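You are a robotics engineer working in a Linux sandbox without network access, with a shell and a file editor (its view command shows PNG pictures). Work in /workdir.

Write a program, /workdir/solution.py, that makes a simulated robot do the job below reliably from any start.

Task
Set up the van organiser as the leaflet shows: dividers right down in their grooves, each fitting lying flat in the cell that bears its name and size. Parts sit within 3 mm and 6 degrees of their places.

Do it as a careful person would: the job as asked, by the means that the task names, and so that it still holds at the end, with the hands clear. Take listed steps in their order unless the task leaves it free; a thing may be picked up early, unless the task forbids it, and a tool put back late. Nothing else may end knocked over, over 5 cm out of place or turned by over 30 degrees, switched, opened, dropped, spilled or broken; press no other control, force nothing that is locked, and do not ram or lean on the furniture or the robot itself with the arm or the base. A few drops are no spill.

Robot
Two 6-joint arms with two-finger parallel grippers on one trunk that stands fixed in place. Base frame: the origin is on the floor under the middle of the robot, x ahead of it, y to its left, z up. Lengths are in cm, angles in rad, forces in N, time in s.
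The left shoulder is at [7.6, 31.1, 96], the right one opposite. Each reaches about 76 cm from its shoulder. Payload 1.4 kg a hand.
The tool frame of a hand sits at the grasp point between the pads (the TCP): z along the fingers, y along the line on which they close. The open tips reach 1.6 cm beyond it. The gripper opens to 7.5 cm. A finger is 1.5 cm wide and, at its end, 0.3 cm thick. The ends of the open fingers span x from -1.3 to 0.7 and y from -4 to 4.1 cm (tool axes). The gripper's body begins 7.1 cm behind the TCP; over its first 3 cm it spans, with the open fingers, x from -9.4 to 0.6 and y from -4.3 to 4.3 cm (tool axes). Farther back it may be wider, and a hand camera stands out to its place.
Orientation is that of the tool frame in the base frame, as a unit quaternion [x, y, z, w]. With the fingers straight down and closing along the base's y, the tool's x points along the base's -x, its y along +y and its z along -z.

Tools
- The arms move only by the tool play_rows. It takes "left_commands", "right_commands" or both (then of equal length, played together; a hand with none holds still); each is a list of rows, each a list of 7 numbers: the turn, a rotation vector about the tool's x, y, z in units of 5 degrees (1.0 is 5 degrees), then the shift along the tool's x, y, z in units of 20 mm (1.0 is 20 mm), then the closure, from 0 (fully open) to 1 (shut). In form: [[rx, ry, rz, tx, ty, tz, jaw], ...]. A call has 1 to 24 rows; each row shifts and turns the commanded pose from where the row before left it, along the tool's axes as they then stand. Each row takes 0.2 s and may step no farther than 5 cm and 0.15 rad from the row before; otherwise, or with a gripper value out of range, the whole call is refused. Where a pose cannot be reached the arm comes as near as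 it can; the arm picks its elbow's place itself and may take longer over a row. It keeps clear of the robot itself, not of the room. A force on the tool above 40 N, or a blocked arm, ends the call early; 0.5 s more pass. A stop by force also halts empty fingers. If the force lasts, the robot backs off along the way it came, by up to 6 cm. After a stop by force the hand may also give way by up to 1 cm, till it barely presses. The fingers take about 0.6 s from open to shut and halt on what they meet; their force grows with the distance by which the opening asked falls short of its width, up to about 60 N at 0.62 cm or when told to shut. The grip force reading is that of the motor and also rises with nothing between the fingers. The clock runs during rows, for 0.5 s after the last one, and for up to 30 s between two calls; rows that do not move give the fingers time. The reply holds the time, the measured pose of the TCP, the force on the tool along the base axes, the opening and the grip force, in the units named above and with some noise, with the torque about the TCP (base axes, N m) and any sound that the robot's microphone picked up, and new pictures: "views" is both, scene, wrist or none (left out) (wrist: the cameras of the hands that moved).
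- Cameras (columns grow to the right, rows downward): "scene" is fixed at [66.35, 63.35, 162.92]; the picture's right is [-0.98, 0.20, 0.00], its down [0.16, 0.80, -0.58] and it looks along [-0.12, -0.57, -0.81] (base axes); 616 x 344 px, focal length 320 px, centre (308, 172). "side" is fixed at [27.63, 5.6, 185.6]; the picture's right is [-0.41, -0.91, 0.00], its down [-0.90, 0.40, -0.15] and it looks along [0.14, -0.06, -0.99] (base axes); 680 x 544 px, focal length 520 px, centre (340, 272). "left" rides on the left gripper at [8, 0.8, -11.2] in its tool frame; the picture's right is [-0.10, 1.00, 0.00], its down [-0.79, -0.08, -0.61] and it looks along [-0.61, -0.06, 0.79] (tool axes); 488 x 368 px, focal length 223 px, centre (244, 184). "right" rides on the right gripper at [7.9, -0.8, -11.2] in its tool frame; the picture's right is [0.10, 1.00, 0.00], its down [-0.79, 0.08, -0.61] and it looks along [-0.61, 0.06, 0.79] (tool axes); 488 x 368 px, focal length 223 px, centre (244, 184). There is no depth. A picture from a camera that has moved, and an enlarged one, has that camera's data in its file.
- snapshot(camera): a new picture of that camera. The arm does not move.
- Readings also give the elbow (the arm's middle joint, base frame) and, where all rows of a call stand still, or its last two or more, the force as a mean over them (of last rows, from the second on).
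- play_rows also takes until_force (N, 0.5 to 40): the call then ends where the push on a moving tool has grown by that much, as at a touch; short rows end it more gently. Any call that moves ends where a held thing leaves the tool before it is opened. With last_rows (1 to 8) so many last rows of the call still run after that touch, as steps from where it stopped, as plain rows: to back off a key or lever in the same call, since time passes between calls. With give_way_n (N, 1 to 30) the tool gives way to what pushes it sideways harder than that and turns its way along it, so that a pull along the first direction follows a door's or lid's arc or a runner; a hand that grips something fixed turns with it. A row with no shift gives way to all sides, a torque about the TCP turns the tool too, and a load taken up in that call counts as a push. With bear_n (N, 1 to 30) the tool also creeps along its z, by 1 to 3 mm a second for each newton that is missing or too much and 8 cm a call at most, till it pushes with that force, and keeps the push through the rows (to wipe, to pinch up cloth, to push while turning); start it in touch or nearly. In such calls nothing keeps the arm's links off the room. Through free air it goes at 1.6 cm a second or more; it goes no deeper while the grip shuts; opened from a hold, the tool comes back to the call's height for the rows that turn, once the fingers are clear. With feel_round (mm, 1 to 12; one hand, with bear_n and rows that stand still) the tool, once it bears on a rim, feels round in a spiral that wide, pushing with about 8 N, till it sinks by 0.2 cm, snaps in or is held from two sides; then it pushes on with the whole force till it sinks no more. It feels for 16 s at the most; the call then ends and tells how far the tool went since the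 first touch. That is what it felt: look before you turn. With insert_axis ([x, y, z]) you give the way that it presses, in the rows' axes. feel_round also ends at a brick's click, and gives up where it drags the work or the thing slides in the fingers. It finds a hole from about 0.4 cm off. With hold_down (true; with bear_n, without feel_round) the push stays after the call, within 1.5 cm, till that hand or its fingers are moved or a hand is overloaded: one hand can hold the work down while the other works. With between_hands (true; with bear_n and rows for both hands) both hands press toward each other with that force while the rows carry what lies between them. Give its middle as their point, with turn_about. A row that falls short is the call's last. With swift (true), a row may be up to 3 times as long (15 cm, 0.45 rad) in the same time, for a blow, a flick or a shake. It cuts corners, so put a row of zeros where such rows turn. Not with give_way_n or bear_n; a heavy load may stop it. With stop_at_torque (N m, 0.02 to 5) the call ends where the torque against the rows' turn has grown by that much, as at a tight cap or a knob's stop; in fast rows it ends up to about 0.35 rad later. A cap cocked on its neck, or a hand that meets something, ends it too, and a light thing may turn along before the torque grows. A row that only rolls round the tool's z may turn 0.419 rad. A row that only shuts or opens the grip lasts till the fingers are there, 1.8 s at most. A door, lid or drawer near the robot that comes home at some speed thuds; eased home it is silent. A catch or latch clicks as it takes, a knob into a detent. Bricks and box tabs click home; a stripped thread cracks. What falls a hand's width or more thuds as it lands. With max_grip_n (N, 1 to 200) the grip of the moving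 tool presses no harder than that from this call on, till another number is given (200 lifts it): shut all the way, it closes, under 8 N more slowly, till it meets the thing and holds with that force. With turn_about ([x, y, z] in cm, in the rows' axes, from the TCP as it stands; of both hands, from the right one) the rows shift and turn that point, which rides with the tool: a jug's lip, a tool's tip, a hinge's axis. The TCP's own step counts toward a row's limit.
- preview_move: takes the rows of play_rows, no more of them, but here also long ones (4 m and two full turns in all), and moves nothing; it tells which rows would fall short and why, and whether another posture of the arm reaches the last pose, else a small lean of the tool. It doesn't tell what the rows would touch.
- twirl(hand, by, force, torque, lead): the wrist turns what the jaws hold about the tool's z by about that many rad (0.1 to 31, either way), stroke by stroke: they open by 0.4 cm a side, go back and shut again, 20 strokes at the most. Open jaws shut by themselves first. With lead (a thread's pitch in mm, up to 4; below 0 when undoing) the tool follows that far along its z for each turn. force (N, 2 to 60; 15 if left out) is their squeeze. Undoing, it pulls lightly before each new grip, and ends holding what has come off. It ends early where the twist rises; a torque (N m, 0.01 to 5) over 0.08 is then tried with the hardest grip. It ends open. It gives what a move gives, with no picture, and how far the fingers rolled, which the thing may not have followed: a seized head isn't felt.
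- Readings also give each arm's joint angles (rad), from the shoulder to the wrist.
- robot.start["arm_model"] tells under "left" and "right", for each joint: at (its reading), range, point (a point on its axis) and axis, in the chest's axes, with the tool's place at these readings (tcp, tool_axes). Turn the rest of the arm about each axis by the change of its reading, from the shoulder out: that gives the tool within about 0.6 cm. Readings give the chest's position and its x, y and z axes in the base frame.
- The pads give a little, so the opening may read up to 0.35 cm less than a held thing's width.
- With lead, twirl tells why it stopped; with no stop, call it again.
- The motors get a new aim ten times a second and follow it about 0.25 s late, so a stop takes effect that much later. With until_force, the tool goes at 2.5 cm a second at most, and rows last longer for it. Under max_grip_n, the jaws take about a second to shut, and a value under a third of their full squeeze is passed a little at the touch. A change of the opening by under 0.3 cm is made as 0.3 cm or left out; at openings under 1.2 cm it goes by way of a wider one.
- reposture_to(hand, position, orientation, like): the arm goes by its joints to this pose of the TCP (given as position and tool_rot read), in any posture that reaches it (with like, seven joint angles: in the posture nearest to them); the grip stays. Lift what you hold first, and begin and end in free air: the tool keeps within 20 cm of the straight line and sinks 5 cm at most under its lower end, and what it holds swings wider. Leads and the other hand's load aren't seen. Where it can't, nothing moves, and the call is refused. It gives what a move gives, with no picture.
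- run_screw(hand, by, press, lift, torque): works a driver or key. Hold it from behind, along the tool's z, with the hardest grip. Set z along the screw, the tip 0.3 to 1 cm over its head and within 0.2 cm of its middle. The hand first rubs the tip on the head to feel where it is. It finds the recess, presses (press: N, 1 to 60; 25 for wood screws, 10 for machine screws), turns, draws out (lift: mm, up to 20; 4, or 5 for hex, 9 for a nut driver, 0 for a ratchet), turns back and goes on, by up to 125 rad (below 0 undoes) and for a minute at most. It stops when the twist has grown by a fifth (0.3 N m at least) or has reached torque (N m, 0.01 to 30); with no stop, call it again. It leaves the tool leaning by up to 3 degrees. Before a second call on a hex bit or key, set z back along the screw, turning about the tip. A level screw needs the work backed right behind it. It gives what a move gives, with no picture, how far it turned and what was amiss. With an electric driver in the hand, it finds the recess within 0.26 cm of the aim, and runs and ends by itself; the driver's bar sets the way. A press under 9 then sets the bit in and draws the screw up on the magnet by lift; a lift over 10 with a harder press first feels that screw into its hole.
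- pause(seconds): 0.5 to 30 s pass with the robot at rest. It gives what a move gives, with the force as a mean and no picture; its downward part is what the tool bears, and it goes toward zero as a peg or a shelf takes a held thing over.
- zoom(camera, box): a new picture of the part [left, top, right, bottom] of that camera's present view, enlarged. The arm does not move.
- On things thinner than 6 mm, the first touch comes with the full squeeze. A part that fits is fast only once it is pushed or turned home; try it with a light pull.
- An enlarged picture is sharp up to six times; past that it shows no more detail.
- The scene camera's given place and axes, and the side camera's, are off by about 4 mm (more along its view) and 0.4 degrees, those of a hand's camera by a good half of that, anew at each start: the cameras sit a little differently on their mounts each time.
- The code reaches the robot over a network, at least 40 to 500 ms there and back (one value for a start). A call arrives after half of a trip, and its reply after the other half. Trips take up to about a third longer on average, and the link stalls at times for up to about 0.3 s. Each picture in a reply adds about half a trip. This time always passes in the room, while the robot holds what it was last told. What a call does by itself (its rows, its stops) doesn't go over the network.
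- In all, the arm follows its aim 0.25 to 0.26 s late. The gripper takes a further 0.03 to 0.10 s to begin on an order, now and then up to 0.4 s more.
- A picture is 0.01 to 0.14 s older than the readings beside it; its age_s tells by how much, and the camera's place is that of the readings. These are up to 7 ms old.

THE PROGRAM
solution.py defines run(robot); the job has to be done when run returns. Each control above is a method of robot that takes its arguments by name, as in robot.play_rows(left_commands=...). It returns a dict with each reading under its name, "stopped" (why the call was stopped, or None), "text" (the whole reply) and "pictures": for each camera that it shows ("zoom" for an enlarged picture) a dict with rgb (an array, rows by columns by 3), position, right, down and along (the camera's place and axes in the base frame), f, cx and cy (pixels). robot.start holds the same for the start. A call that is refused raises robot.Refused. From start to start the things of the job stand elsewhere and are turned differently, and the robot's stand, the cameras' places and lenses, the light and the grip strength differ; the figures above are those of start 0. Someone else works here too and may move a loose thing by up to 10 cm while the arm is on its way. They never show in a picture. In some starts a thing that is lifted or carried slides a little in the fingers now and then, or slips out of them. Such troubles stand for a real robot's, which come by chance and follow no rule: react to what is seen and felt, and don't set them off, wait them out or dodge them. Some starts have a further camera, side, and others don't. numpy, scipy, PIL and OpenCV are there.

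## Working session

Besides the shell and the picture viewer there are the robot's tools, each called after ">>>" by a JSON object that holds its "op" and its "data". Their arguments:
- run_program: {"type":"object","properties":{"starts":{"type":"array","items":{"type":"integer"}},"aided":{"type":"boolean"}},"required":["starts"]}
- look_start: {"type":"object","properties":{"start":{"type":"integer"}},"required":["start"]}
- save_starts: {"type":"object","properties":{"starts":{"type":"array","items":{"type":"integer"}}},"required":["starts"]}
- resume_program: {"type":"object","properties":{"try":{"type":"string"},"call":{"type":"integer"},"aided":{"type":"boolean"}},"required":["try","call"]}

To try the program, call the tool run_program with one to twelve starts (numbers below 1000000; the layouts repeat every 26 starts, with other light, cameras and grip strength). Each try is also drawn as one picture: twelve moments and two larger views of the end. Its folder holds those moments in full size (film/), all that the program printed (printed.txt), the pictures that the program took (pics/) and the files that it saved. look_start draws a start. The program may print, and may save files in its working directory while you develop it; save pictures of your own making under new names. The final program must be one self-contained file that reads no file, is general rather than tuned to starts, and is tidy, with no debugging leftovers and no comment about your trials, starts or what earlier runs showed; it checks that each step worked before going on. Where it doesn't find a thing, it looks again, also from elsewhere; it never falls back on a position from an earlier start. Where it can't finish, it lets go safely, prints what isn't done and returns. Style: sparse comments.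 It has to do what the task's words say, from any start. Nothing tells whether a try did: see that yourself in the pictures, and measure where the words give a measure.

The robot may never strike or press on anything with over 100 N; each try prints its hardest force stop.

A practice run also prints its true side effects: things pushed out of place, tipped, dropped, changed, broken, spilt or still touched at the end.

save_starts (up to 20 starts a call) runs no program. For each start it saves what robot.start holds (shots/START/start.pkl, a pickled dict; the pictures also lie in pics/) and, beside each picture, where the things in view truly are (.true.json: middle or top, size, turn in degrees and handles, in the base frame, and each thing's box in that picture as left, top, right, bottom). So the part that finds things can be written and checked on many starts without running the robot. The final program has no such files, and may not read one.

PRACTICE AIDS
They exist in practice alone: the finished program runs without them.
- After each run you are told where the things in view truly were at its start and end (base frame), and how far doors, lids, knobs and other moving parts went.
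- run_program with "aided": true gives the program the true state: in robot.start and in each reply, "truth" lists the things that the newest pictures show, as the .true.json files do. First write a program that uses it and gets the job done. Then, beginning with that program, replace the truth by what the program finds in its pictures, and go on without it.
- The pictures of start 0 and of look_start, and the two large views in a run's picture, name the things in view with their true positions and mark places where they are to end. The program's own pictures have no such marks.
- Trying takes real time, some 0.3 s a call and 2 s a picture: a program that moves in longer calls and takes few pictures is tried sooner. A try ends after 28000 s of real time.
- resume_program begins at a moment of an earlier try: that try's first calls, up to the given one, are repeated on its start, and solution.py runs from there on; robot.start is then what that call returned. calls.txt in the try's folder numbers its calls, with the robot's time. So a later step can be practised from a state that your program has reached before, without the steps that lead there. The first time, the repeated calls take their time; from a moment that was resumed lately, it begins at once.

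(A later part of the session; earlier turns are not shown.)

>>> {"op": "run_program", "data": {"starts": [133,146,153,154,155,156,157,163,164,167,170,171], "aided": true}}

```text
start 133: the program ran to its end; ended at 2294 s after 1037 calls; force stops 0; side effects: none; picture: runs/033_start133/film.png
truly, at the start (base frame, cm): large cross middle [38.4, -38.2, 74.5], turned -66.0 degrees; yellow divider middle [42.8, 42.0, 75.0], turned -90.0 degrees; large tee middle [51.5, -33.4, 74.5], turned 67.0 degrees; yellow divider middle [42.8, 38.6, 75.0], turned -90.0 degrees; large elbow middle [64.3, 30.8, 74.5], turned 112.0 degrees; yellow divider middle [42.8, 35.2, 75.0], turned -90.0 degrees; large coupling middle [35.7, -10.1, 74.5], turned 140.0 degrees; small coupling middle [63.1, 23.9, 74.2], turned 173.0 degrees; yellow divider middle [42.8, 31.8, 75.0], turned -90.0 degrees; small elbow middle [68.6, -25.1, 73.1], turned -32.0 degrees; yellow divider middle [42.8, 28.4, 75.0], turned -90.0 degrees; small tee middle [65.8, -35.7, 74.2], turned 140.0 degrees; yellow divider middle [42.8, 25.0, 75.0], turned -90.0 degrees; small cross middle [39.3, -22.6, 74.2], turned 110.0 degrees; van organiser middle [51.3, 2.0, 75.2], turned -90.0 degrees; organiser kit board middle [50.3, 2.0, 73.2], turned -90.0 degrees
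truly, at the end (base frame, cm): large cross middle [56.1, 13.9, 74.9], turned 0.0 degrees; yellow divider middle [45.9, 14.0, 75.4], turned -90.0 degrees; large tee middle [55.9, 3.4, 74.9], turned -90.0 degrees; yellow divider middle [45.8, 5.0, 75.4], turned -90.0 degrees; large elbow middle [55.9, -5.7, 74.9], turned -90.0 degrees; yellow divider middle [45.8, -4.0, 75.4], turned -90.0 degrees; large coupling middle [56.0, -13.0, 74.9], turned 180.0 degrees; small coupling middle [46.1, 17.0, 74.6], turned 180.0 degrees; yellow divider middle [56.0, 7.9, 75.4], turned -90.0 degrees; small elbow middle [45.9, 9.4, 74.6], turned 0.0 degrees; yellow divider middle [56.0, -1.1, 75.4], turned -90.0 degrees; small tee middle [45.8, 0.5, 74.6], turned -90.0 degrees; yellow divider middle [55.8, -10.0, 75.4], turned -90.0 degrees; small cross middle [45.7, -10.0, 74.6], turned 89.0 degrees; blue thermometer middle [59.8, 52.4, 74.3], turned -90.0 degrees
All dividers and fittings are in place.

start 146: the program ran to its end; ended at 1672 s after 893 calls; force stops 0; side effects: none; picture: runs/033_start146/film.png
truly, at the start (base frame, cm): large cross middle [36.6, -38.6, 74.5], turned -100.0 degrees; yellow divider middle [42.8, 27.0, 75.0], turned -90.0 degrees; large tee middle [53.9, -50.5, 74.5], turned -168.0 degrees; yellow divider middle [42.8, 23.6, 75.0], turned -90.0 degrees; large elbow middle [66.8, 12.4, 74.0], turned -145.0 degrees; yellow divider middle [42.8, 20.2, 75.0], turned -90.0 degrees; large coupling middle [38.4, -64.8, 73.3], turned -17.0 degrees; small coupling middle [70.5, 22.2, 73.0], turned -107.0 degrees; yellow divider middle [42.8, 16.8, 75.0], turned -90.0 degrees; small elbow middle [63.1, -36.0, 74.2],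 turned -38.0 degrees; yellow divider middle [42.8, 13.4, 75.0], turned -90.0 degrees; small tee middle [70.5, -49.3, 73.0], turned -121.0 degrees; yellow divider middle [42.8, 10.0, 75.0], turned -90.0 degrees; small cross middle [53.0, -38.8, 74.2], turned -79.0 degrees; blue thermometer middle [59.8, 37.4, 74.3], turned -90.0 degrees; red thermometer middle [59.8, 44.6, 74.3], turned -90.0 degrees
truly, at the end (base frame, cm): large cross middle [56.3, -0.9, 74.9], turned 0.0 degrees; yellow divider middle [46.2, -0.9, 75.4], turned -90.0 degrees; large tee middle [56.3, -11.4, 74.9], turned -90.0 degrees; yellow divider middle [46.3, -9.9, 75.4], turned -90.0 degrees; large elbow middle [56.5, -20.3, 74.9], turned -90.0 degrees; yellow divider middle [46.3, -18.9, 75.4], turned -90.0 degrees; large coupling middle [56.5, -27.9, 74.9], turned 0.0 degrees; small coupling middle [46.2, 2.1, 74.6], turned -179.0 degrees; yellow divider middle [56.3, -6.9, 75.4], turned -90.0 degrees; small elbow middle [46.2, -5.3, 74.6], turned -89.0 degrees; yellow divider middle [56.4, -15.9, 75.4], turned -90.0 degrees; small tee middle [46.2, -14.4, 74.6], turned -90.0 degrees; yellow divider middle [56.4, -24.9, 75.4], turned -90.0 degrees; small cross middle [46.3, -24.9, 74.6], turned 0.0 degrees; blue valve cap middle [58.3, 51.5, 73.5], turned -90.0 degrees
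All dividers and fittings are in place.

start 153: the program ran to its end; ended at 3324 s after 1669 calls; force stops 0; side effects: none; picture: runs/033_start153/film.png
truly, at the start (base frame, cm): large cross middle [40.3, -40.3, 74.5], turned -76.0 degrees; yellow divider middle [47.8, 27.0, 75.0], turned -90.0 degrees; large tee middle [53.4, -54.2, 74.5], turned -68.0 degrees; yellow divider middle [47.8, 23.6, 75.0], turned -90.0 degrees; large elbow middle [70.8, 21.0, 74.5], turned 111.0 degrees; yellow divider middle [47.8, 20.2, 75.0], turned -90.0 degrees; large coupling middle [45.1, -55.0, 74.5], turned 145.0 degrees; small coupling middle [62.4, 15.3, 74.2], turned -152.0 degrees; yellow divider middle [47.8, 16.8, 75.0], turned -90.0 degrees; small elbow middle [74.3, -43.7, 73.0], turned 155.0 degrees; yellow divider middle [47.8, 13.4, 75.0], turned -90.0 degrees; small tee middle [64.2, -41.1, 74.2], turned 90.0 degrees; yellow divider middle [47.8, 10.0, 75.0], turned -90.0 degrees; small cross middle [55.3, -38.5, 74.2], turned -85.0 degrees; van organiser middle [56.3, -13.0, 75.2], turned -90.0 degrees; organiser kit board middle [55.3, -13.0, 73.2], turned -90.0 degrees
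truly, at the end (base frame, cm): large cross middle [61.1, -0.9, 74.9], turned 90.0 degrees; yellow divider middle [51.0, -1.0, 75.4], turned -89.0 degrees; large tee middle [61.2, -11.5, 74.9], turned -89.0 degrees; yellow divider middle [50.9, -10.0, 75.4], turned -89.0 degrees; large elbow middle [61.2, -20.4, 74.9], turned -89.0 degrees; yellow divider middle [51.1, -19.0, 75.4], turned -90.0 degrees; large coupling middle [61.3, -28.0, 74.9], turned -180.0 degrees; small coupling middle [62.4, 15.3, 74.2], turned -152.0 degrees; yellow divider middle [61.1, -6.9, 75.4], turned -89.0 degrees; small elbow middle [51.0, -5.5, 74.6], turned -89.0 degrees; yellow divider middle [61.2, -15.9, 75.4], turned -89.0 degrees; small tee middle [54.7, -45.0, 74.2], turned -122.0 degrees; yellow divider middle [61.2, -24.9, 75.4], turned -89.0 degrees; small cross middle [51.1, -25.1, 74.6], turned -89.0 degrees
Stopped: it is taking too long.
Not in place: tee 15, coupling 15

start 154: the program ran to its end; ended at 2223 s after 1141 calls; force stops 0; side effects: none; picture: runs/033_start154/film.png
truly, at the start (base frame, cm): large cross middle [38.4, -14.0, 74.1], turned -7.0 degrees; yellow divider middle [47.8, 32.0, 75.0], turned -90.0 degrees; large tee middle [54.1, -51.8, 73.8], turned -113.0 degrees; yellow divider middle [47.8, 28.6, 75.0], turned -90.0 degrees; large elbow middle [66.9, 16.8, 74.5], turned -60.0 degrees; yellow divider middle [47.8, 25.2, 75.0], turned -90.0 degrees; large coupling middle [39.6, -42.2, 74.5], turned 94.0 degrees; small coupling middle [75.1, 20.2, 73.0], turned -20.0 degrees; yellow divider middle [47.8, 21.8, 75.0], turned -90.0 degrees; small elbow middle [75.0, -40.5, 73.0], turned 179.0 degrees; yellow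 divider middle [47.8, 18.4, 75.0], turned -90.0 degrees; small tee middle [66.2, -37.6, 74.2], turned -1.0 degrees; yellow divider middle [47.8, 15.0, 75.0], turned -90.0 degrees; small cross middle [54.7, -36.5, 74.2], turned -19.0 degrees; red thermometer middle [64.8, 49.6, 74.3], turned -90.0 degrees; blue thermometer middle [64.8, 42.4, 74.3], turned -90.0 degrees
truly, at the end (base frame, cm): large cross middle [60.7, 4.0, 74.9], turned 1.0 degrees; yellow divider middle [50.7, 4.0, 75.4], turned -89.0 degrees; large tee middle [61.0, -6.4, 74.9], turned -90.0 degrees; yellow divider middle [50.9, -5.0, 75.4], turned -89.0 degrees; large elbow middle [61.0, -15.3, 74.9], turned -89.0 degrees; yellow divider middle [50.9, -14.0, 75.4], turned -89.0 degrees; large coupling middle [61.1, -22.9, 74.9], turned -179.0 degrees; small coupling middle [50.6, 7.1, 74.6], turned 0.0 degrees; yellow divider middle [60.9, -1.9, 75.4], turned -89.0 degrees; small elbow middle [50.8, -0.4, 74.6], turned -89.0 degrees; yellow divider middle [61.0, -10.8, 75.4], turned -89.0 degrees; small tee middle [51.0, -9.5, 74.6], turned -90.0 degrees; yellow divider middle [61.1, -19.9, 75.4], turned -89.0 degrees; small cross middle [51.0, -19.9, 74.6], turned 1.0 degrees
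All dividers and fittings are in place.

start 155: the program ran to its end; ended at 2024 s after 1107 calls; force stops 0; side effects: none; picture: runs/033_start155/film.png
truly, at the start (base frame, cm): large cross middle [42.0, -40.0, 74.5], turned -99.0 degrees; yellow divider middle [47.8, 32.0, 75.0], turned -90.0 degrees; large tee middle [66.1, -48.1, 74.5], turned 159.0 degrees; yellow divider middle [47.8, 28.6, 75.0], turned -90.0 degrees; large elbow middle [71.3, 20.6, 74.0], turned -169.0 degrees; yellow divider middle [47.8, 25.2, 75.0], turned -90.0 degrees; large coupling middle [42.1, -55.9, 73.3], turned 173.0 degrees; small coupling middle [63.8, 28.5, 74.2], turned -90.0 degrees; yellow divider middle [47.8, 21.8, 75.0], turned -90.0 degrees; small elbow middle [75.8, -34.7, 73.0], turned -11.0 degrees; yellow divider middle [47.8, 18.4, 75.0], turned -90.0 degrees; small tee middle [65.3, -31.5, 74.2], turned -3.0 degrees; yellow divider middle [47.8, 15.0, 75.0], turned -90.0 degrees; small cross middle [55.3, -33.5, 74.2], turned -85.0 degrees; van organiser middle [56.3, -8.0, 75.2], turned -90.0 degrees; organiser kit board middle [55.3, -8.0, 73.2], turned -90.0 degrees
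truly, at the end (base frame, cm): large cross middle [62.0, 3.9, 74.9], turned 0.0 degrees; yellow divider middle [51.8, 3.9, 75.4], turned -91.0 degrees; large tee middle [61.9, -6.8, 74.9], turned -90.0 degrees; yellow divider middle [51.7, -5.1, 75.4], turned -90.0 degrees; large elbow middle [61.7, -15.8, 74.9], turned -91.0 degrees; yellow divider middle [51.7, -14.1, 75.4], turned -91.0 degrees; large coupling middle [61.7, -23.3, 74.9], turned -179.0 degrees; small coupling middle [52.0, 6.9, 74.6], turned 180.0 degrees; yellow divider middle [61.9, -2.3, 75.4], turned -91.0 degrees; small elbow middle [51.7, -0.8, 74.6], turned -91.0 degrees; yellow divider middle [61.7, -11.2, 75.4], turned -91.0 degrees; small tee middle [51.7, -9.6, 74.6], turned -90.0 degrees; yellow divider middle [61.7, -20.3, 75.4], turned -91.0 degrees; small cross middle [51.6, -20.2, 74.6], turned -91.0 degrees
All dividers and fittings are in place.

start 156: the program ran to its end; ended at 1864 s after 1101 calls; force stops 0; side effects: none; picture: runs/033_start156/film.png
truly, at the start (base frame, cm): large cross middle [44.8, -18.5, 74.5], turned -83.0 degrees; yellow divider middle [47.8, 47.0, 75.0], turned -90.0 degrees; large tee middle [37.6, -6.0, 73.9], turned 107.0 degrees; yellow divider middle [47.8, 43.6, 75.0], turned -90.0 degrees; large elbow middle [61.7, 40.8, 74.5], turned 61.0 degrees; yellow divider middle [47.8, 40.2, 75.0], turned -90.0 degrees; large coupling middle [43.1, -33.8, 74.5], turned 42.0 degrees; small coupling middle [71.7, 39.0, 73.9], turned 28.0 degrees; yellow divider middle [47.8, 36.8, 75.0], turned -90.0 degrees; small elbow middle [64.7, -16.6, 74.2], turned -55.0 degrees; yellow divider middle [47.8, 33.4, 75.0],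 turned -90.0 degrees; small tee middle [69.7, -27.6, 74.2], turned 65.0 degrees; yellow divider middle [47.8, 30.0, 75.0], turned -90.0 degrees; small cross middle [55.3, -18.5, 74.2], turned -85.0 degrees; van organiser middle [56.3, 7.0, 75.2], turned -90.0 degrees; organiser kit board middle [55.3, 7.0, 73.2], turned -90.0 degrees
truly, at the end (base frame, cm): large cross middle [61.2, 18.8, 74.9], turned -90.0 degrees; yellow divider middle [51.2, 19.0, 75.4], turned -90.0 degrees; large tee middle [61.2, 8.4, 74.9], turned -90.0 degrees; yellow divider middle [51.2, 9.9, 75.4], turned -90.0 degrees; large elbow middle [61.4, -0.7, 74.9], turned -91.0 degrees; yellow divider middle [51.1, 0.9, 75.4], turned -90.0 degrees; large coupling middle [61.2, -8.1, 74.9], turned 0.0 degrees; small coupling middle [51.2, 21.9, 74.6], turned 0.0 degrees; yellow divider middle [61.3, 12.9, 75.4], turned -90.0 degrees; small elbow middle [51.3, 14.4, 74.6], turned -90.0 degrees; yellow divider middle [61.3, 3.9, 75.4], turned -90.0 degrees; small tee middle [51.3, 5.4, 74.6], turned -90.0 degrees; yellow divider middle [61.3, -5.1, 75.4], turned -90.0 degrees; small cross middle [51.1, -4.9, 74.6], turned 0.0 degrees
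All dividers and fittings are in place.

start 157: the program ran to its end; ended at 2913 s after 1242 calls; force stops 0; side effects: none; picture: runs/033_start157/film.png
truly, at the start (base frame, cm): large cross middle [39.9, -28.0, 74.5], turned 166.0 degrees; yellow divider middle [47.8, 37.0, 75.0], turned -90.0 degrees; large tee middle [52.2, -47.8, 73.8], turned -141.0 degrees; yellow divider middle [47.8, 33.6, 75.0], turned -90.0 degrees; large elbow middle [72.8, 27.5, 73.9], turned -173.0 degrees; yellow divider middle [47.8, 30.2, 75.0], turned -90.0 degrees; large coupling middle [38.1, -20.0, 74.1], turned -174.0 degrees; small coupling middle [62.0, 20.6, 74.2], turned 126.0 degrees; yellow divider middle [47.8, 26.8, 75.0], turned -90.0 degrees; small elbow middle [69.6, -29.7, 74.2], turned 169.0 degrees; yellow divider middle [47.8, 23.4, 75.0], turned -90.0 degrees; small tee middle [64.1, -38.0, 74.2], turned -170.0 degrees; yellow divider middle [47.8, 20.0, 75.0], turned -90.0 degrees; small cross middle [54.2, -30.5, 74.2], turned -171.0 degrees; blue thermometer middle [64.8, 47.4, 74.3], turned -90.0 degrees
truly, at the end (base frame, cm): large cross middle [60.9, 9.0, 74.9], turned -90.0 degrees; yellow divider middle [50.8, 9.0, 75.4], turned -90.0 degrees; large tee middle [61.2, -1.6, 74.9], turned -90.0 degrees; yellow divider middle [51.0, 0.0, 75.4], turned -90.0 degrees; large elbow middle [61.2, -10.6, 74.9], turned -87.0 degrees; yellow divider middle [50.9, -9.0, 75.4], turned -90.0 degrees; large coupling middle [61.1, -17.9, 74.9], turned -180.0 degrees; small coupling middle [51.0, 12.0, 74.6], turned -179.0 degrees; yellow divider middle [61.1, 3.0, 75.4], turned -90.0 degrees; small elbow middle [51.1, 4.3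, 74.6], turned -90.0 degrees; yellow divider middle [61.0, -6.0, 75.4], turned -90.0 degrees; small tee middle [50.9, -4.5, 74.6], turned -90.0 degrees; yellow divider middle [61.1, -14.9, 75.4], turned -90.0 degrees; small cross middle [50.9, -15.0, 74.6], turned -90.0 degrees
Not in place: divider, divider

start 163: the program ran to its end; ended at 2180 s after 1129 calls; force stops 0; side effects: none; picture: runs/033_start163/film.png
truly, at the start (base frame, cm): large cross middle [38.9, -29.6, 74.2], turned 36.0 degrees; yellow divider middle [47.8, 42.0, 75.0], turned -90.0 degrees; large tee middle [40.2, -17.2, 74.5], turned 135.0 degrees; yellow divider middle [47.8, 38.6, 75.0], turned -90.0 degrees; large elbow middle [62.1, 33.8, 74.5], turned 122.0 degrees; yellow divider middle [47.8, 35.2, 75.0], turned -90.0 degrees; large coupling middle [40.8, -40.2, 74.5], turned -25.0 degrees; small coupling middle [74.8, 34.4, 73.0], turned 157.0 degrees; yellow divider middle [47.8, 31.8, 75.0], turned -90.0 degrees; small elbow middle [69.2, -23.5, 74.2], turned -103.0 degrees; yellow divider middle [47.8, 28.4, 75.0], turned -90.0 degrees; small tee middle [62.3, -32.8, 74.2], turned -11.0 degrees; yellow divider middle [47.8, 25.0, 75.0], turned -90.0 degrees; small cross middle [55.3, -23.5, 74.2], turned -85.0 degrees; blue thermometer middle [64.8, 52.4, 74.3], turned -90.0 degrees; red thermometer middle [64.8, 59.6, 74.3], turned -90.0 degrees
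truly, at the end (base frame, cm): large cross middle [61.1, 14.3, 74.9], turned -3.0 degrees; yellow divider middle [51.0, 15.0, 75.4], turned -93.0 degrees; large tee middle [60.4, 3.9, 74.9], turned -94.0 degrees; yellow divider middle [50.3, 6.0, 75.4], turned -93.0 degrees; large elbow middle [59.8, -5.1, 74.9], turned -95.0 degrees; yellow divider middle [49.9, -3.0, 75.4], turned -93.0 degrees; large coupling middle [59.5, -12.8, 74.9], turned -3.0 degrees; small coupling middle [51.1, 17.9, 74.6], turned 176.0 degrees; yellow divider middle [60.6, 8.4, 75.4], turned -93.0 degrees; small elbow middle [50.7, 10.6, 74.6], turned -92.0 degrees; yellow divider middle [60.2, -0.5, 75.4], turned -93.0 degrees; small tee middle [50.2, 1.5, 74.6], turned -93.0 degrees; yellow divider middle [59.6, -9.5, 75.4], turned -93.0 degrees; small cross middle [49.6, -9.0, 74.6], turned -93.0 degrees
All dividers and fittings are in place.

start 164: the program ran to its end; ended at 1626 s after 907 calls; force stops 0; side effects: none; picture: runs/033_start164/film.png
truly, at the start (base frame, cm): large cross middle [34.5, -30.0, 74.5], turned 180.0 degrees; yellow divider middle [42.8, 27.0, 75.0], turned -90.0 degrees; large tee middle [47.2, -51.8, 74.5], turned -128.0 degrees; yellow divider middle [42.8, 23.6, 75.0], turned -90.0 degrees; large elbow middle [59.7, 10.5, 74.5], turned 37.0 degrees; yellow divider middle [42.8, 20.2, 75.0], turned -90.0 degrees; large coupling middle [39.3, -55.9, 74.2], turned 98.0 degrees; small coupling middle [72.3, 17.6, 73.0], turned -127.0 degrees; yellow divider middle [42.8, 16.8, 75.0], turned -90.0 degrees; small elbow middle [69.6, -44.8, 73.0], turned 1.0 degrees; yellow divider middle [42.8, 13.4, 75.0], turned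 -90.0 degrees; small tee middle [60.8, -49.5, 74.2], turned -82.0 degrees; yellow divider middle [42.8, 10.0, 75.0], turned -90.0 degrees; small cross middle [35.8, -44.0, 74.2], turned 144.0 degrees; blue thermometer middle [59.8, 37.4, 74.3], turned -90.0 degrees; red thermometer middle [59.8, 44.6, 74.3], turned -90.0 degrees
truly, at the end (base frame, cm): large cross middle [56.2, -1.1, 74.9], turned -89.0 degrees; yellow divider middle [46.3, -1.1, 75.4], turned -90.0 degrees; large tee middle [56.2, -11.6, 74.9], turned -90.0 degrees; yellow divider middle [46.2, -10.2, 75.4], turned -90.0 degrees; large elbow middle [56.3, -20.5, 74.9], turned -90.0 degrees; yellow divider middle [46.2, -19.2, 75.4], turned -90.0 degrees; large coupling middle [56.2, -28.2, 74.9], turned 180.0 degrees; small coupling middle [46.2, 2.0, 74.6], turned -180.0 degrees; yellow divider middle [56.3, -7.2, 75.4], turned -90.0 degrees; small elbow middle [46.1, -5.6, 74.6], turned -90.0 degrees; yellow divider middle [56.3, -16.1, 75.4], turned -90.0 degrees; small tee middle [46.2, -14.7, 74.6], turned -90.0 degrees; yellow divider middle [56.4, -25.1, 75.4], turned -90.0 degrees; small cross middle [46.3, -25.1, 74.6], turned 90.0 degrees
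All dividers and fittings are in place.

start 167: the program ran to its end; ended at 1588 s after 901 calls; force stops 0; side effects: none; picture: runs/033_start167/film.png
truly, at the start (base frame, cm): large cross middle [28.9, -29.5, 74.2], turned 41.0 degrees; yellow divider middle [37.8, 37.0, 75.0], turned -90.0 degrees; large tee middle [47.1, -44.9, 74.5], turned -77.0 degrees; yellow divider middle [37.8, 33.6, 75.0], turned -90.0 degrees; large elbow middle [50.1, 28.1, 74.5], turned 119.0 degrees; yellow divider middle [37.8, 30.2, 75.0], turned -90.0 degrees; large coupling middle [26.7, -13.8, 73.3], turned 102.0 degrees; small coupling middle [63.5, 26.0, 73.6], turned 145.0 degrees; yellow divider middle [37.8, 26.8, 75.0], turned -90.0 degrees; small elbow middle [55.8, -28.5, 74.2], turned -99.0 degrees; yellow divider middle [37.8, 23.4, 75.0], turned -90.0 degrees; small tee middle [60.9, -36.4, 74.2], turned -16.0 degrees; yellow divider middle [37.8, 20.0, 75.0], turned -90.0 degrees; small cross middle [45.5, -31.8, 74.2], turned -138.0 degrees; van organiser middle [46.3, -3.0, 75.2], turned -90.0 degrees; organiser kit board middle [45.3, -3.0, 73.2], turned -90.0 degrees
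truly, at the end (base frame, cm): large cross middle [51.2, 8.8, 74.9], turned 90.0 degrees; yellow divider middle [41.1, 8.9, 75.4], turned -90.0 degrees; large tee middle [51.2, -1.7, 74.9], turned -90.0 degrees; yellow divider middle [41.1, 0.0, 75.4], turned -90.0 degrees; large elbow middle [51.2, -10.5, 74.9], turned -90.0 degrees; yellow divider middle [41.1, -9.0, 75.4], turned -90.0 degrees; large coupling middle [51.1, -18.1, 74.9], turned 0.0 degrees; small coupling middle [41.1, 11.9, 74.6], turned -180.0 degrees; yellow divider middle [51.2, 2.9, 75.4], turned -90.0 degrees; small elbow middle [41.3, 4.5, 74.6], turned -90.0 degrees; yellow divider middle [51.3, -6.0, 75.4], turned -90.0 degrees; small tee middle [41.1, -4.6, 74.6], turned -90.0 degrees; yellow divider middle [51.2, -15.0, 75.4], turned -90.0 degrees; small cross middle [41.3, -14.9, 74.6], turned 0.0 degrees; blue thermometer middle [54.8, 47.4, 74.3], turned -90.0 degrees; red thermometer middle [54.8, 54.6, 74.3], turned -90.0 degrees
All dividers and fittings are in place.

start 170: the program ran to its end; ended at 2228 s after 1111 calls; force stops 0; side effects: none; picture: runs/033_start170/film.png
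truly, at the start (base frame, cm): large cross middle [33.4, -11.4, 74.1], turned -174.0 degrees; yellow divider middle [42.8, 47.0, 75.0], turned -90.0 degrees; large tee middle [49.4, -33.4, 74.5], turned 8.0 degrees; yellow divider middle [42.8, 43.6, 75.0], turned -90.0 degrees; large elbow middle [62.8, 40.5, 74.5], turned -172.0 degrees; yellow divider middle [42.8, 40.2, 75.0], turned -90.0 degrees; large coupling middle [38.4, -35.0, 74.5], turned -106.0 degrees; small coupling middle [65.1, 22.6, 74.2], turned 86.0 degrees; yellow divider middle [42.8, 36.8, 75.0], turned -90.0 degrees; small elbow middle [64.6, -19.1, 74.2], turned 19.0 degrees; yellow divider middle [42.8, 33.4, 75.0], turned -90.0 degrees; small tee middle [64.2, -27.3, 74.2], turned -157.0 degrees; yellow divider middle [42.8, 30.0, 75.0], turned -90.0 degrees; small cross middle [53.2, -20.6, 74.2], turned -156.0 degrees; van organiser middle [51.3, 7.0, 75.2], turned -90.0 degrees; organiser kit board middle [50.3, 7.0, 73.2], turned -90.0 degrees
truly, at the end (base frame, cm): large cross middle [56.3, 18.9, 74.9], turned -90.0 degrees; yellow divider middle [46.1, 18.9, 75.4], turned -90.0 degrees; large tee middle [56.2, 8.3, 74.9], turned -90.0 degrees; yellow divider middle [46.2, 9.9, 75.4], turned -90.0 degrees; large elbow middle [56.3, -0.6, 74.9], turned -90.0 degrees; yellow divider middle [46.2, 0.9, 75.4], turned -90.0 degrees; large coupling middle [56.2, -8.1, 74.9], turned -180.0 degrees; small coupling middle [46.0, 21.8, 74.6], turned 177.0 degrees; yellow divider middle [56.2, 12.9, 75.4], turned -90.0 degrees; small elbow middle [46.1, 14.5, 74.6], turned -90.0 degrees; yellow divider middle [56.3, 3.9, 75.4], turned -90.0 degrees; small tee middle [46.1, 5.4, 74.6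], turned -91.0 degrees; yellow divider middle [56.2, -5.1, 75.4], turned -90.0 degrees; small cross middle [46.0, -5.0, 74.6], turned -90.0 degrees
All dividers and fittings are in place.

start 171: the program ran to its end; ended at 1740 s after 868 calls; force stops 0; side effects: none; picture: runs/033_start171/film.png
truly, at the start (base frame, cm): large cross middle [31.4, -26.1, 74.5], turned -178.0 degrees; yellow divider middle [37.8, 42.0, 75.0], turned -90.0 degrees; large tee middle [51.6, -37.6, 74.5], turned 39.0 degrees; yellow divider middle [37.8, 38.6, 75.0], turned -90.0 degrees; large elbow middle [64.5, 29.6, 73.3], turned 70.0 degrees; yellow divider middle [37.8, 35.2, 75.0], turned -90.0 degrees; large coupling middle [30.7, -37.1, 74.5], turned -67.0 degrees; small coupling middle [50.3, 36.8, 74.2], turned -25.0 degrees; yellow divider middle [37.8, 31.8, 75.0], turned -90.0 degrees; small elbow middle [55.8, -27.7, 74.2], turned 13.0 degrees; yellow divider middle [37.8, 28.4, 75.0], turned -90.0 degrees; small tee middle [64.8, -26.1, 73.3], turned -53.0 degrees; yellow divider middle [37.8, 25.0, 75.0], turned -90.0 degrees; small cross middle [39.9, -40.7, 74.0], turned -68.0 degrees; van organiser middle [46.3, 2.0, 75.2], turned -90.0 degrees; organiser kit board middle [45.3, 2.0, 73.2], turned -90.0 degrees
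truly, at the end (base frame, cm): large cross middle [51.2, 13.7, 74.9], turned -180.0 degrees; yellow divider middle [41.2, 13.7, 75.4], turned -90.0 degrees; large tee middle [51.4, 3.0, 74.9], turned -90.0 degrees; yellow divider middle [41.2, 4.7, 75.4], turned -90.0 degrees; large elbow middle [51.1, -5.8, 74.9], turned 0.0 degrees; yellow divider middle [41.1, -4.3, 75.4], turned -90.0 degrees; large coupling middle [51.2, -13.2, 74.9], turned 0.0 degrees; small coupling middle [41.2, 16.7, 74.6], turned 1.0 degrees; yellow divider middle [51.3, 7.7, 75.4], turned -90.0 degrees; small elbow middle [41.2, 9.1, 74.6], turned -89.0 degrees; yellow divider middle [51.3, -1.3, 75.4], turned -90.0 degrees; small tee middle [41.1, 0.3, 74.6], turned -90.0 degrees; yellow divider middle [51.3, -10.3, 75.4], turned -90.0 degrees; small cross middle [41.2, -10.4, 74.6], turned 0.0 degrees; blue thermometer middle [54.8, 52.4, 74.3], turned -90.0 degrees; red thermometer middle [54.8, 59.6, 74.3], turned -90.0 degrees
All dividers and fittings are in place.
```

```bash
cd /workdir && for s in 153 157; do echo == $s; grep -n "TROUBLE\|MOVED\|LOST\|FIND\|MISSING\|REFUS\|SHOVED\|TIGHT\|CRASH\|^MET\|^PUT\|ROUND\|^LAG" runs/033_start$s/log.txt | cut -c1-150 | grep -v "PUT divider"; done; echo == 163;  grep -n "TROUBLE\|MOVED\|LOST\|FIND\|MISSING\|REFUS\|SHOVED\|TIGHT\|CRASH\|^MET\|ROUND\|^LAG" runs/033_start163/log.txt | cut -c1-150; grep -c "^LAG" runs/033_*/log.txt | tr '\n' ' '
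```

```text
== 153
44:ROUND
253:PUT cross 22 right 4.0 from [-16.  -27.4   1.3] to [ 4.7 12.   1.7] w 2.596 skew 0.0 gc 2.6 z [-0.1  -0.51 -0.85] 905.9
271:PUT cross 22 right 4.7 from [ 4.4 11.9  1.7] to [ 4.8 12.1  1.7] w 2.596 skew 0.0 gc 2.6 z [ 0.26  0.45 -0.85] 983.8
288:PUT tee 22 right 2.1 from [ -4.1 -41.9   1.3] to [3.5 1.6 1.7] w 2.596 skew 0.0 gc 1.7 z [ 0.57  0.28 -0.77] 1051.0
303:LAG left [ 0.25  2.89 -3.53  0.22  0.79 -0.96] [ 0.3   1.05  0.99  0.68  1.73 -1.82]
306:PUT elbow 22 left 9.4 from [16.2 33.4  1.3] to [-12.7  10.    1.3] w 2.596 skew 0.0 gc 1.2 z [ 0.73  0.16 -0.67] 1115.2
307:LAG left [-0.53  3.01 -3.63 -0.1   0.67  1.11] [0.22 1.13 0.97 0.27 1.91 0.56]
310:LAG left [-0.55  3.12 -3.95  0.14  0.7   1.31] [0.22 1.19 0.95 0.23 1.93 0.58]
313:LAG left [-0.21  2.85 -3.8   2.41 -1.   -0.76] [0.22 1.27 0.9  0.2  1.93 0.58]
316:LAG left [-0.36 -0.97 -4.17  2.59 -0.83 -0.93] [0.22 1.18 0.88 0.32 1.91 0.58]
317:LAG left [-0.54 -0.94 -3.96  2.42 -1.03 -1.01] [0.22 1.12 0.77 0.49 1.91 0.58]
325:PUT elbow 22 right 2.4 from [-13.    9.3   1.3] to [ 3.6 -6.1  1.7] w 2.596 skew 0.0 gc 0.8 z [ 0.28 -0.44 -0.85] 1173.1
341:PUT elbow 22 right 2.0 from [ 3.5 -6.5  1.7] to [ 3.6 -6.2  1.7] w 2.596 skew 0.0 gc 1.0 z [ 0.45 -0.   -0.89] 1242.7
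358:PUT coupling 22 right 1.8 from [-11.2 -42.3   1.3] to [  5.  -14.9   1.7] w 2.596 skew 0.0 gc 0.6 z [ 0.27 -0.17 -0.95] 1291.5
379:PUT cross 15 right 2.1 from [ -1.  -25.6   1. ] to [ -5.2 -12.1   1.4] w 1.93 skew 0.0 gc 1.1 z [ 0.13  0.   -0.99] 1365.7
469:PUT elbow 15 right 6.9 from [ 19.9 -30.1  -0.2] to [ -7.6 -27.5   1. ] w 1.93 skew 0.0 gc 1.6 z [ 0.69 -0.3  -0.66] 1663.0
483:PUT elbow 15 right 2.0 from [ -7.6 -27.5   1. ] to [-6.7  8.8  1.4] w 1.93 skew 0.0 gc 1.1 z [ 0.17 -0.29 -0.94] 1718.2
499:PUT elbow 15 right 2.1 from [-6.7  8.5  1.4] to [-6.8  8.9  1.4] w 1.93 skew 0.0 gc 1.1 z [-0.    0.33 -0.94] 1770.0
522:PUT coupling 15 right 4.9 from [  9.3 -27.2   1. ] to [-5.4 15.   1.4] w 5.594 skew 0.0 gc 3.9 z [ 0.76 -0.01 -0.65] 1840.9
528:TROUBLE coupling 15 the hand met something
530:MOVED small tee [  7.9 -28.1   1. ] -> [  8.3 -28.4   1. ] 0 94.0
536:PUT coupling 15 right 6.2 from [  9.8 -27.4   1. ] to [-5.4 15.   1.4] w 1.93 skew 0.0 gc 2.0 z [ 0.31 -0.49 -0.82] 1901.4
542:TROUBLE coupling 15 the hand met something
544:MOVED small tee [  8.3 -28.4   1. ] -> [  8.7 -28.6   1. ] 0 94.0
550:TROUBLE coupling 15 the hands cannot get at the coupling 15
557:PUT coupling 15 right 7.2 from [ 10.2 -27.6   1. ] to [-5.4 15.   1.4] w 5.594 skew 0.0 gc 3.1 z [ 0.49  0.03 -0.87] 1990.8
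563:TROUBLE coupling 15 the hand met something
565:MOVED small tee [  8.7 -28.6   1. ] -> [  9.5 -28.9   1. ] 0 98.0
571:TROUBLE coupling 15 the hands cannot get at the coupling 15
578:TROUBLE coupling 15 the hands cannot get at the coupling 15
585:TROUBLE coupling 15 the hands cannot get at the coupling 15
592:TROUBLE coupling 15 the hands cannot get at the coupling 15
600:ROUND
720:TROUBLE coupling 15 the hands cannot get at the coupling 15
727:PUT coupling 15 right 12.9 from [ 11.7 -27.6   0.3] to [  0.5 -26.    1. ] w 1.93 skew 0.45 gc 3.6 z [ 0.39 -0.56 -0.73] 2506.5
732:TROUBLE coupling 15 the coupling 15 has gone
739:TROUBLE coupling 15 the hands cannot get at the coupling 15
746:PUT coupling 15 right 16.7 from [ 11.6 -27.6   0.2] to [ -2.5 -24.    1. ] w 1.93 skew 0.35 gc 3.2 z [ 0.34 -0.62 -0.71] 2566.0
749:TROUBLE coupling 15 the coupling 15 has gone
756:PUT coupling 15 right 17.7 from [ 11.7 -27.7   0.3] to [ -3.5 -25.    1. ] w 1.93 skew 0.73 gc 5.8 z [ 0.47 -0.4  -0.79] 2602.8
762:TROUBLE coupling 15 the hand met something
764:MOVED small tee [  9.5 -28.9   1. ] -> [ 10.6 -29.2   1. ] 0 98.0
770:PUT coupling 15 right 19.8 from [ 12.9 -28.    0.3] to [ -3.5 -24.    1. ] w 1.93 skew 0.87 gc 8.2 z [ 0.69 -0.42 -0.58] 2654.2
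773:TROUBLE coupling 15 the coupling 15 has gone
780:PUT coupling 15 right 9.0 from [ 12.2 -28.2   1. ] to [-5.5 15.   1.4] w 1.93 skew 0.01 gc 3.2 z [ 0.43 -0.21 -0.88] 2693.4
785:TROUBLE coupling 15 the coupling 15 has gone
792:PUT coupling 15 right 9.1 from [ 12.1 -28.1   1. ] to [ -4.5 -32.    1. ] w 1.93 skew 0.0 gc 2.6 z [ 0.35 -0.1  -0.93] 2737.2
800:MOVED small tee [ 10.6 -29.2   1. ] -> [ -2.8 -31.3   6.7] 22 -120.0
802:LAG left [ 0.09  3.56 -4.77  0.72  0.87  1.13] [1.03 1.31 0.64 0.2  1.77 1.81]
808:MOVED small tee [ -3.  -31.4   6.5] -> [ -3.  -31.5   2.1] 22 -120.0
812:MOVED small tee [ -3.  -31.5   2.1] -> [ -2.4 -31.9   1. ] 0 -120.0
819:ROUND
937:PUT coupling 15 right 2.7 from [ -4.1 -32.    1. ] to [-5.4 15.   1.4] w 1.93 skew 0.0 gc 1.1 z [-0.16 -0.29 -0.94] 3229.2
943:TROUBLE coupling 15 the hand met something
950:PUT coupling 15 right 4.7 from [ -4.  -32.1   1. ] to [-5.4 15.   1.4] w 5.594 skew 0.0 gc 3.1 z [ 0.39 -0.25 -0.89] 3289.8
956:TROUBLE coupling 15 the hand met something
957:CRASH Traceback (most recent call last):
== 157
44:PUT coupling 22 right 3.5 from [-18.2 -16.9   0.9] to [ -4.5 -36.    1.3] w 2.596 skew 0.0 gc 0.4 z [ 0.53  0.06 -0.85] 229.2
62:ROUND
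144:LAG left [-0.23 -3.59  0.73  0.31 -1.21  0.45] [0.68 1.3  0.61 0.57 2.05 0.53]
235:TROUBLE placing divider the divider is not in its groove
291:PUT cross 22 left 7.1 from [-16.5 -25.1   1.3] to [ 0.5 32.   1.3] w 2.596 skew 0.0 gc 1.7 z [ 0.74 -0.26 -0.62] 1194.3
305:PUT cross 22 left 2.7 from [ 0.3 32.   1.3] to [ 4.7 12.1  1.7] w 2.596 skew 0.0 gc 1.5 z [ 0.15 -0.59 -0.79] 1291.5
322:PUT tee 22 right 3.4 from [ -5.  -44.    0.9] to [3.5 1.6 1.7] w 2.596 skew 0.0 gc 2.0 z [ 0.41 -0.24 -0.88] 1370.9
334:LAG right [-0.13 -3.72  0.76  0.41 -0.41 -0.55] [0.53 1.25 0.73 0.54 1.88 0.45]
344:PUT elbow 22 left 7.8 from [17.8 31.7 -0.2] to [-10.8 -25.5   1.3] w 2.596 skew 0.0 gc 2.2 z [ 0.75  0.08 -0.66] 1495.4
358:PUT elbow 22 right 2.5 from [-11.2 -25.2   1.3] to [ 3.5 -6.2  1.7] w 2.596 skew 0.0 gc 0.8 z [ 0.41 -0.32 -0.85] 1587.2
370:LAG right [ 0.6  -3.96  2.27 -0.63  0.95  0.08] [ 0.26  1.16  0.83  0.87  1.11 -1.31]
376:PUT coupling 22 right 1.9 from [ -4.6 -36.1   1.3] to [  4.8 -15.    1.7] w 2.596 skew 0.0 gc 0.8 z [ 0.42  0.   -0.91] 1652.4
397:PUT cross 15 right 2.1 from [ -2.1 -27.5   1. ] to [ -5.3 -12.    1.4] w 1.93 skew 0.0 gc 1.3 z [ 0.33  0.06 -0.94] 1738.8
414:PUT tee 15 right 2.8 from [  7.6 -33.7   1. ] to [-6.8 -1.5  1.4] w 1.93 skew 0.0 gc 1.7 z [ 0.62  0.06 -0.78] 1801.6
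418:MOVED small tee [  7.8 -35.    1. ] -> [  7.8 -29.9   1. ] 0 -170.0
420:TROUBLE tee 15 the tee 15 has gone
445:PUT tee 15 right 4.8 from [  7.6 -28.6   1. ] to [-6.8 -1.5  1.4] w 1.93 skew 0.0 gc 1.7 z [ 0.23 -0.42 -0.88] 1892.1
452:LAG right [ 0.14 -4.14  1.51  0.01  0.98  0.17] [-0.01  1.22  0.62  1.    1.99  1.38]
453:LAG right [ 0.56 -0.94  3.86 -1.04  1.14 -0.2 ] [-0.01  1.25  0.44  1.16  2.    1.38]
464:PUT elbow 15 right 3.5 from [ 14.9 -25.6   1. ] to [-6.8  8.9  1.4] w 1.93 skew 0.0 gc 1.5 z [ 0.6  -0.1  -0.79] 1978.1
471:LAG right [ 0.32 -3.57  0.03  0.58  0.76  0.21] [0.05 1.16 0.83 0.5  1.69 0.22]
472:LAG right [ 0.61 -4.17  1.45 -0.31  1.04  0.55] [0.06 1.15 0.75 0.61 1.69 0.22]
477:TROUBLE placing elbow 15 the elbow 15 has slid in the fingers
487:PUT elbow 15 left 2.3 from [-6.6  9.   1.4] to [-6.8  8.8  1.4] w 1.93 skew 0.0 gc 1.5 z [ 0.45  0.03 -0.89] 2060.8
504:PUT coupling 15 left 2.7 from [ 5.7 23.6  1. ] to [-5.4 15.   1.4] w 1.93 skew 0.0 gc 1.2 z [ 0.29 -0.43 -0.86] 2142.9
523:ROUND
== 163
41:ROUND
80:MOVED van organiser [-0.2  0.   2. ] -> [ 0.3 -0.1  2. ] 0 -90.0
124:TROUBLE placing divider the divider is not in its groove
205:SHOVED 0.515 -0.349 0.019 False
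206:TROUBLE divider the tray has moved
208:FIND TRAY [ 0.11 -0.11  0.  ] False
346:TROUBLE placing elbow 22 the elbow 22 has slid in the fingers
453:LAG right [ 0.07 -4.09  1.54  0.11  0.11 -0.46] [0.15 1.31 0.6  0.52 1.78 0.36]
454:LAG right [ 0.48 -4.87  5.94 -1.48  0.72 -0.52] [0.15 1.32 0.42 0.66 1.78 0.36]
456:SHOVED -0.928 0.8 -0.056 False
457:MOVED small tee [-4.9 -1.7  1.4] -> [-6.1 -0.5  1.4] 0 -93.0
458:MOVED large cross [ 5.2 11.7  1.7] -> [ 4.8 12.3  1.7] 0 -3.0
459:MOVED large coupling [  5.3 -15.3   1.7] -> [  3.2 -14.8   1.7] 3 -3.0
460:MOVED large tee [5.2 1.3 1.7] -> [4.1 1.9 1.7] 0 -94.0
461:MOVED large elbow [ 5.1 -7.8  1.7] -> [ 3.5 -7.1  1.7] 0 -95.0
462:MOVED small cross [ -4.9 -12.2   1.4] -> [ -6.7 -11.    1.4] 0 -93.0
463:MOVED van organiser [ 0.1 -0.2  2. ] -> [-1.1  0.8  2. ] 0 -93.0
464:TROUBLE placing elbow 15 the tray has moved
466:SHOVED -1.163 0.987 -0.06 True
467:FIND TRAY [-1.08  0.85  0.  ] False
479:LAG left [-0.39  3.47 -3.92 -0.41 -1.32  0.95] [-0.1   1.19  0.93  0.15  1.33 -0.49]
484:LAG left [-0.34  4.25 -4.98  1.34 -1.14  0.89] [-0.12  1.3   0.9   0.08  1.31 -0.49]
487:LAG left [-0.17 -1.12 -3.55  2.19 -0.94  0.49] [-0.12  1.19  0.91  0.15  1.31 -0.49]
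518:ROUND
runs/033_start133/log.txt:1 runs/033_start146/log.txt:0 runs/033_start153/log.txt:7 runs/033_start154/log.txt:0 runs/033_start155/log.txt:2 runs/033_start156/log.txt:4 runs/033_start157/log.txt:7 runs/033_start163/log.txt:5 runs/033_start164/log.txt:1 runs/033_start167/log.txt:0 runs/033_start170/log.txt:0 runs/033_start171/log.txt:0 
```

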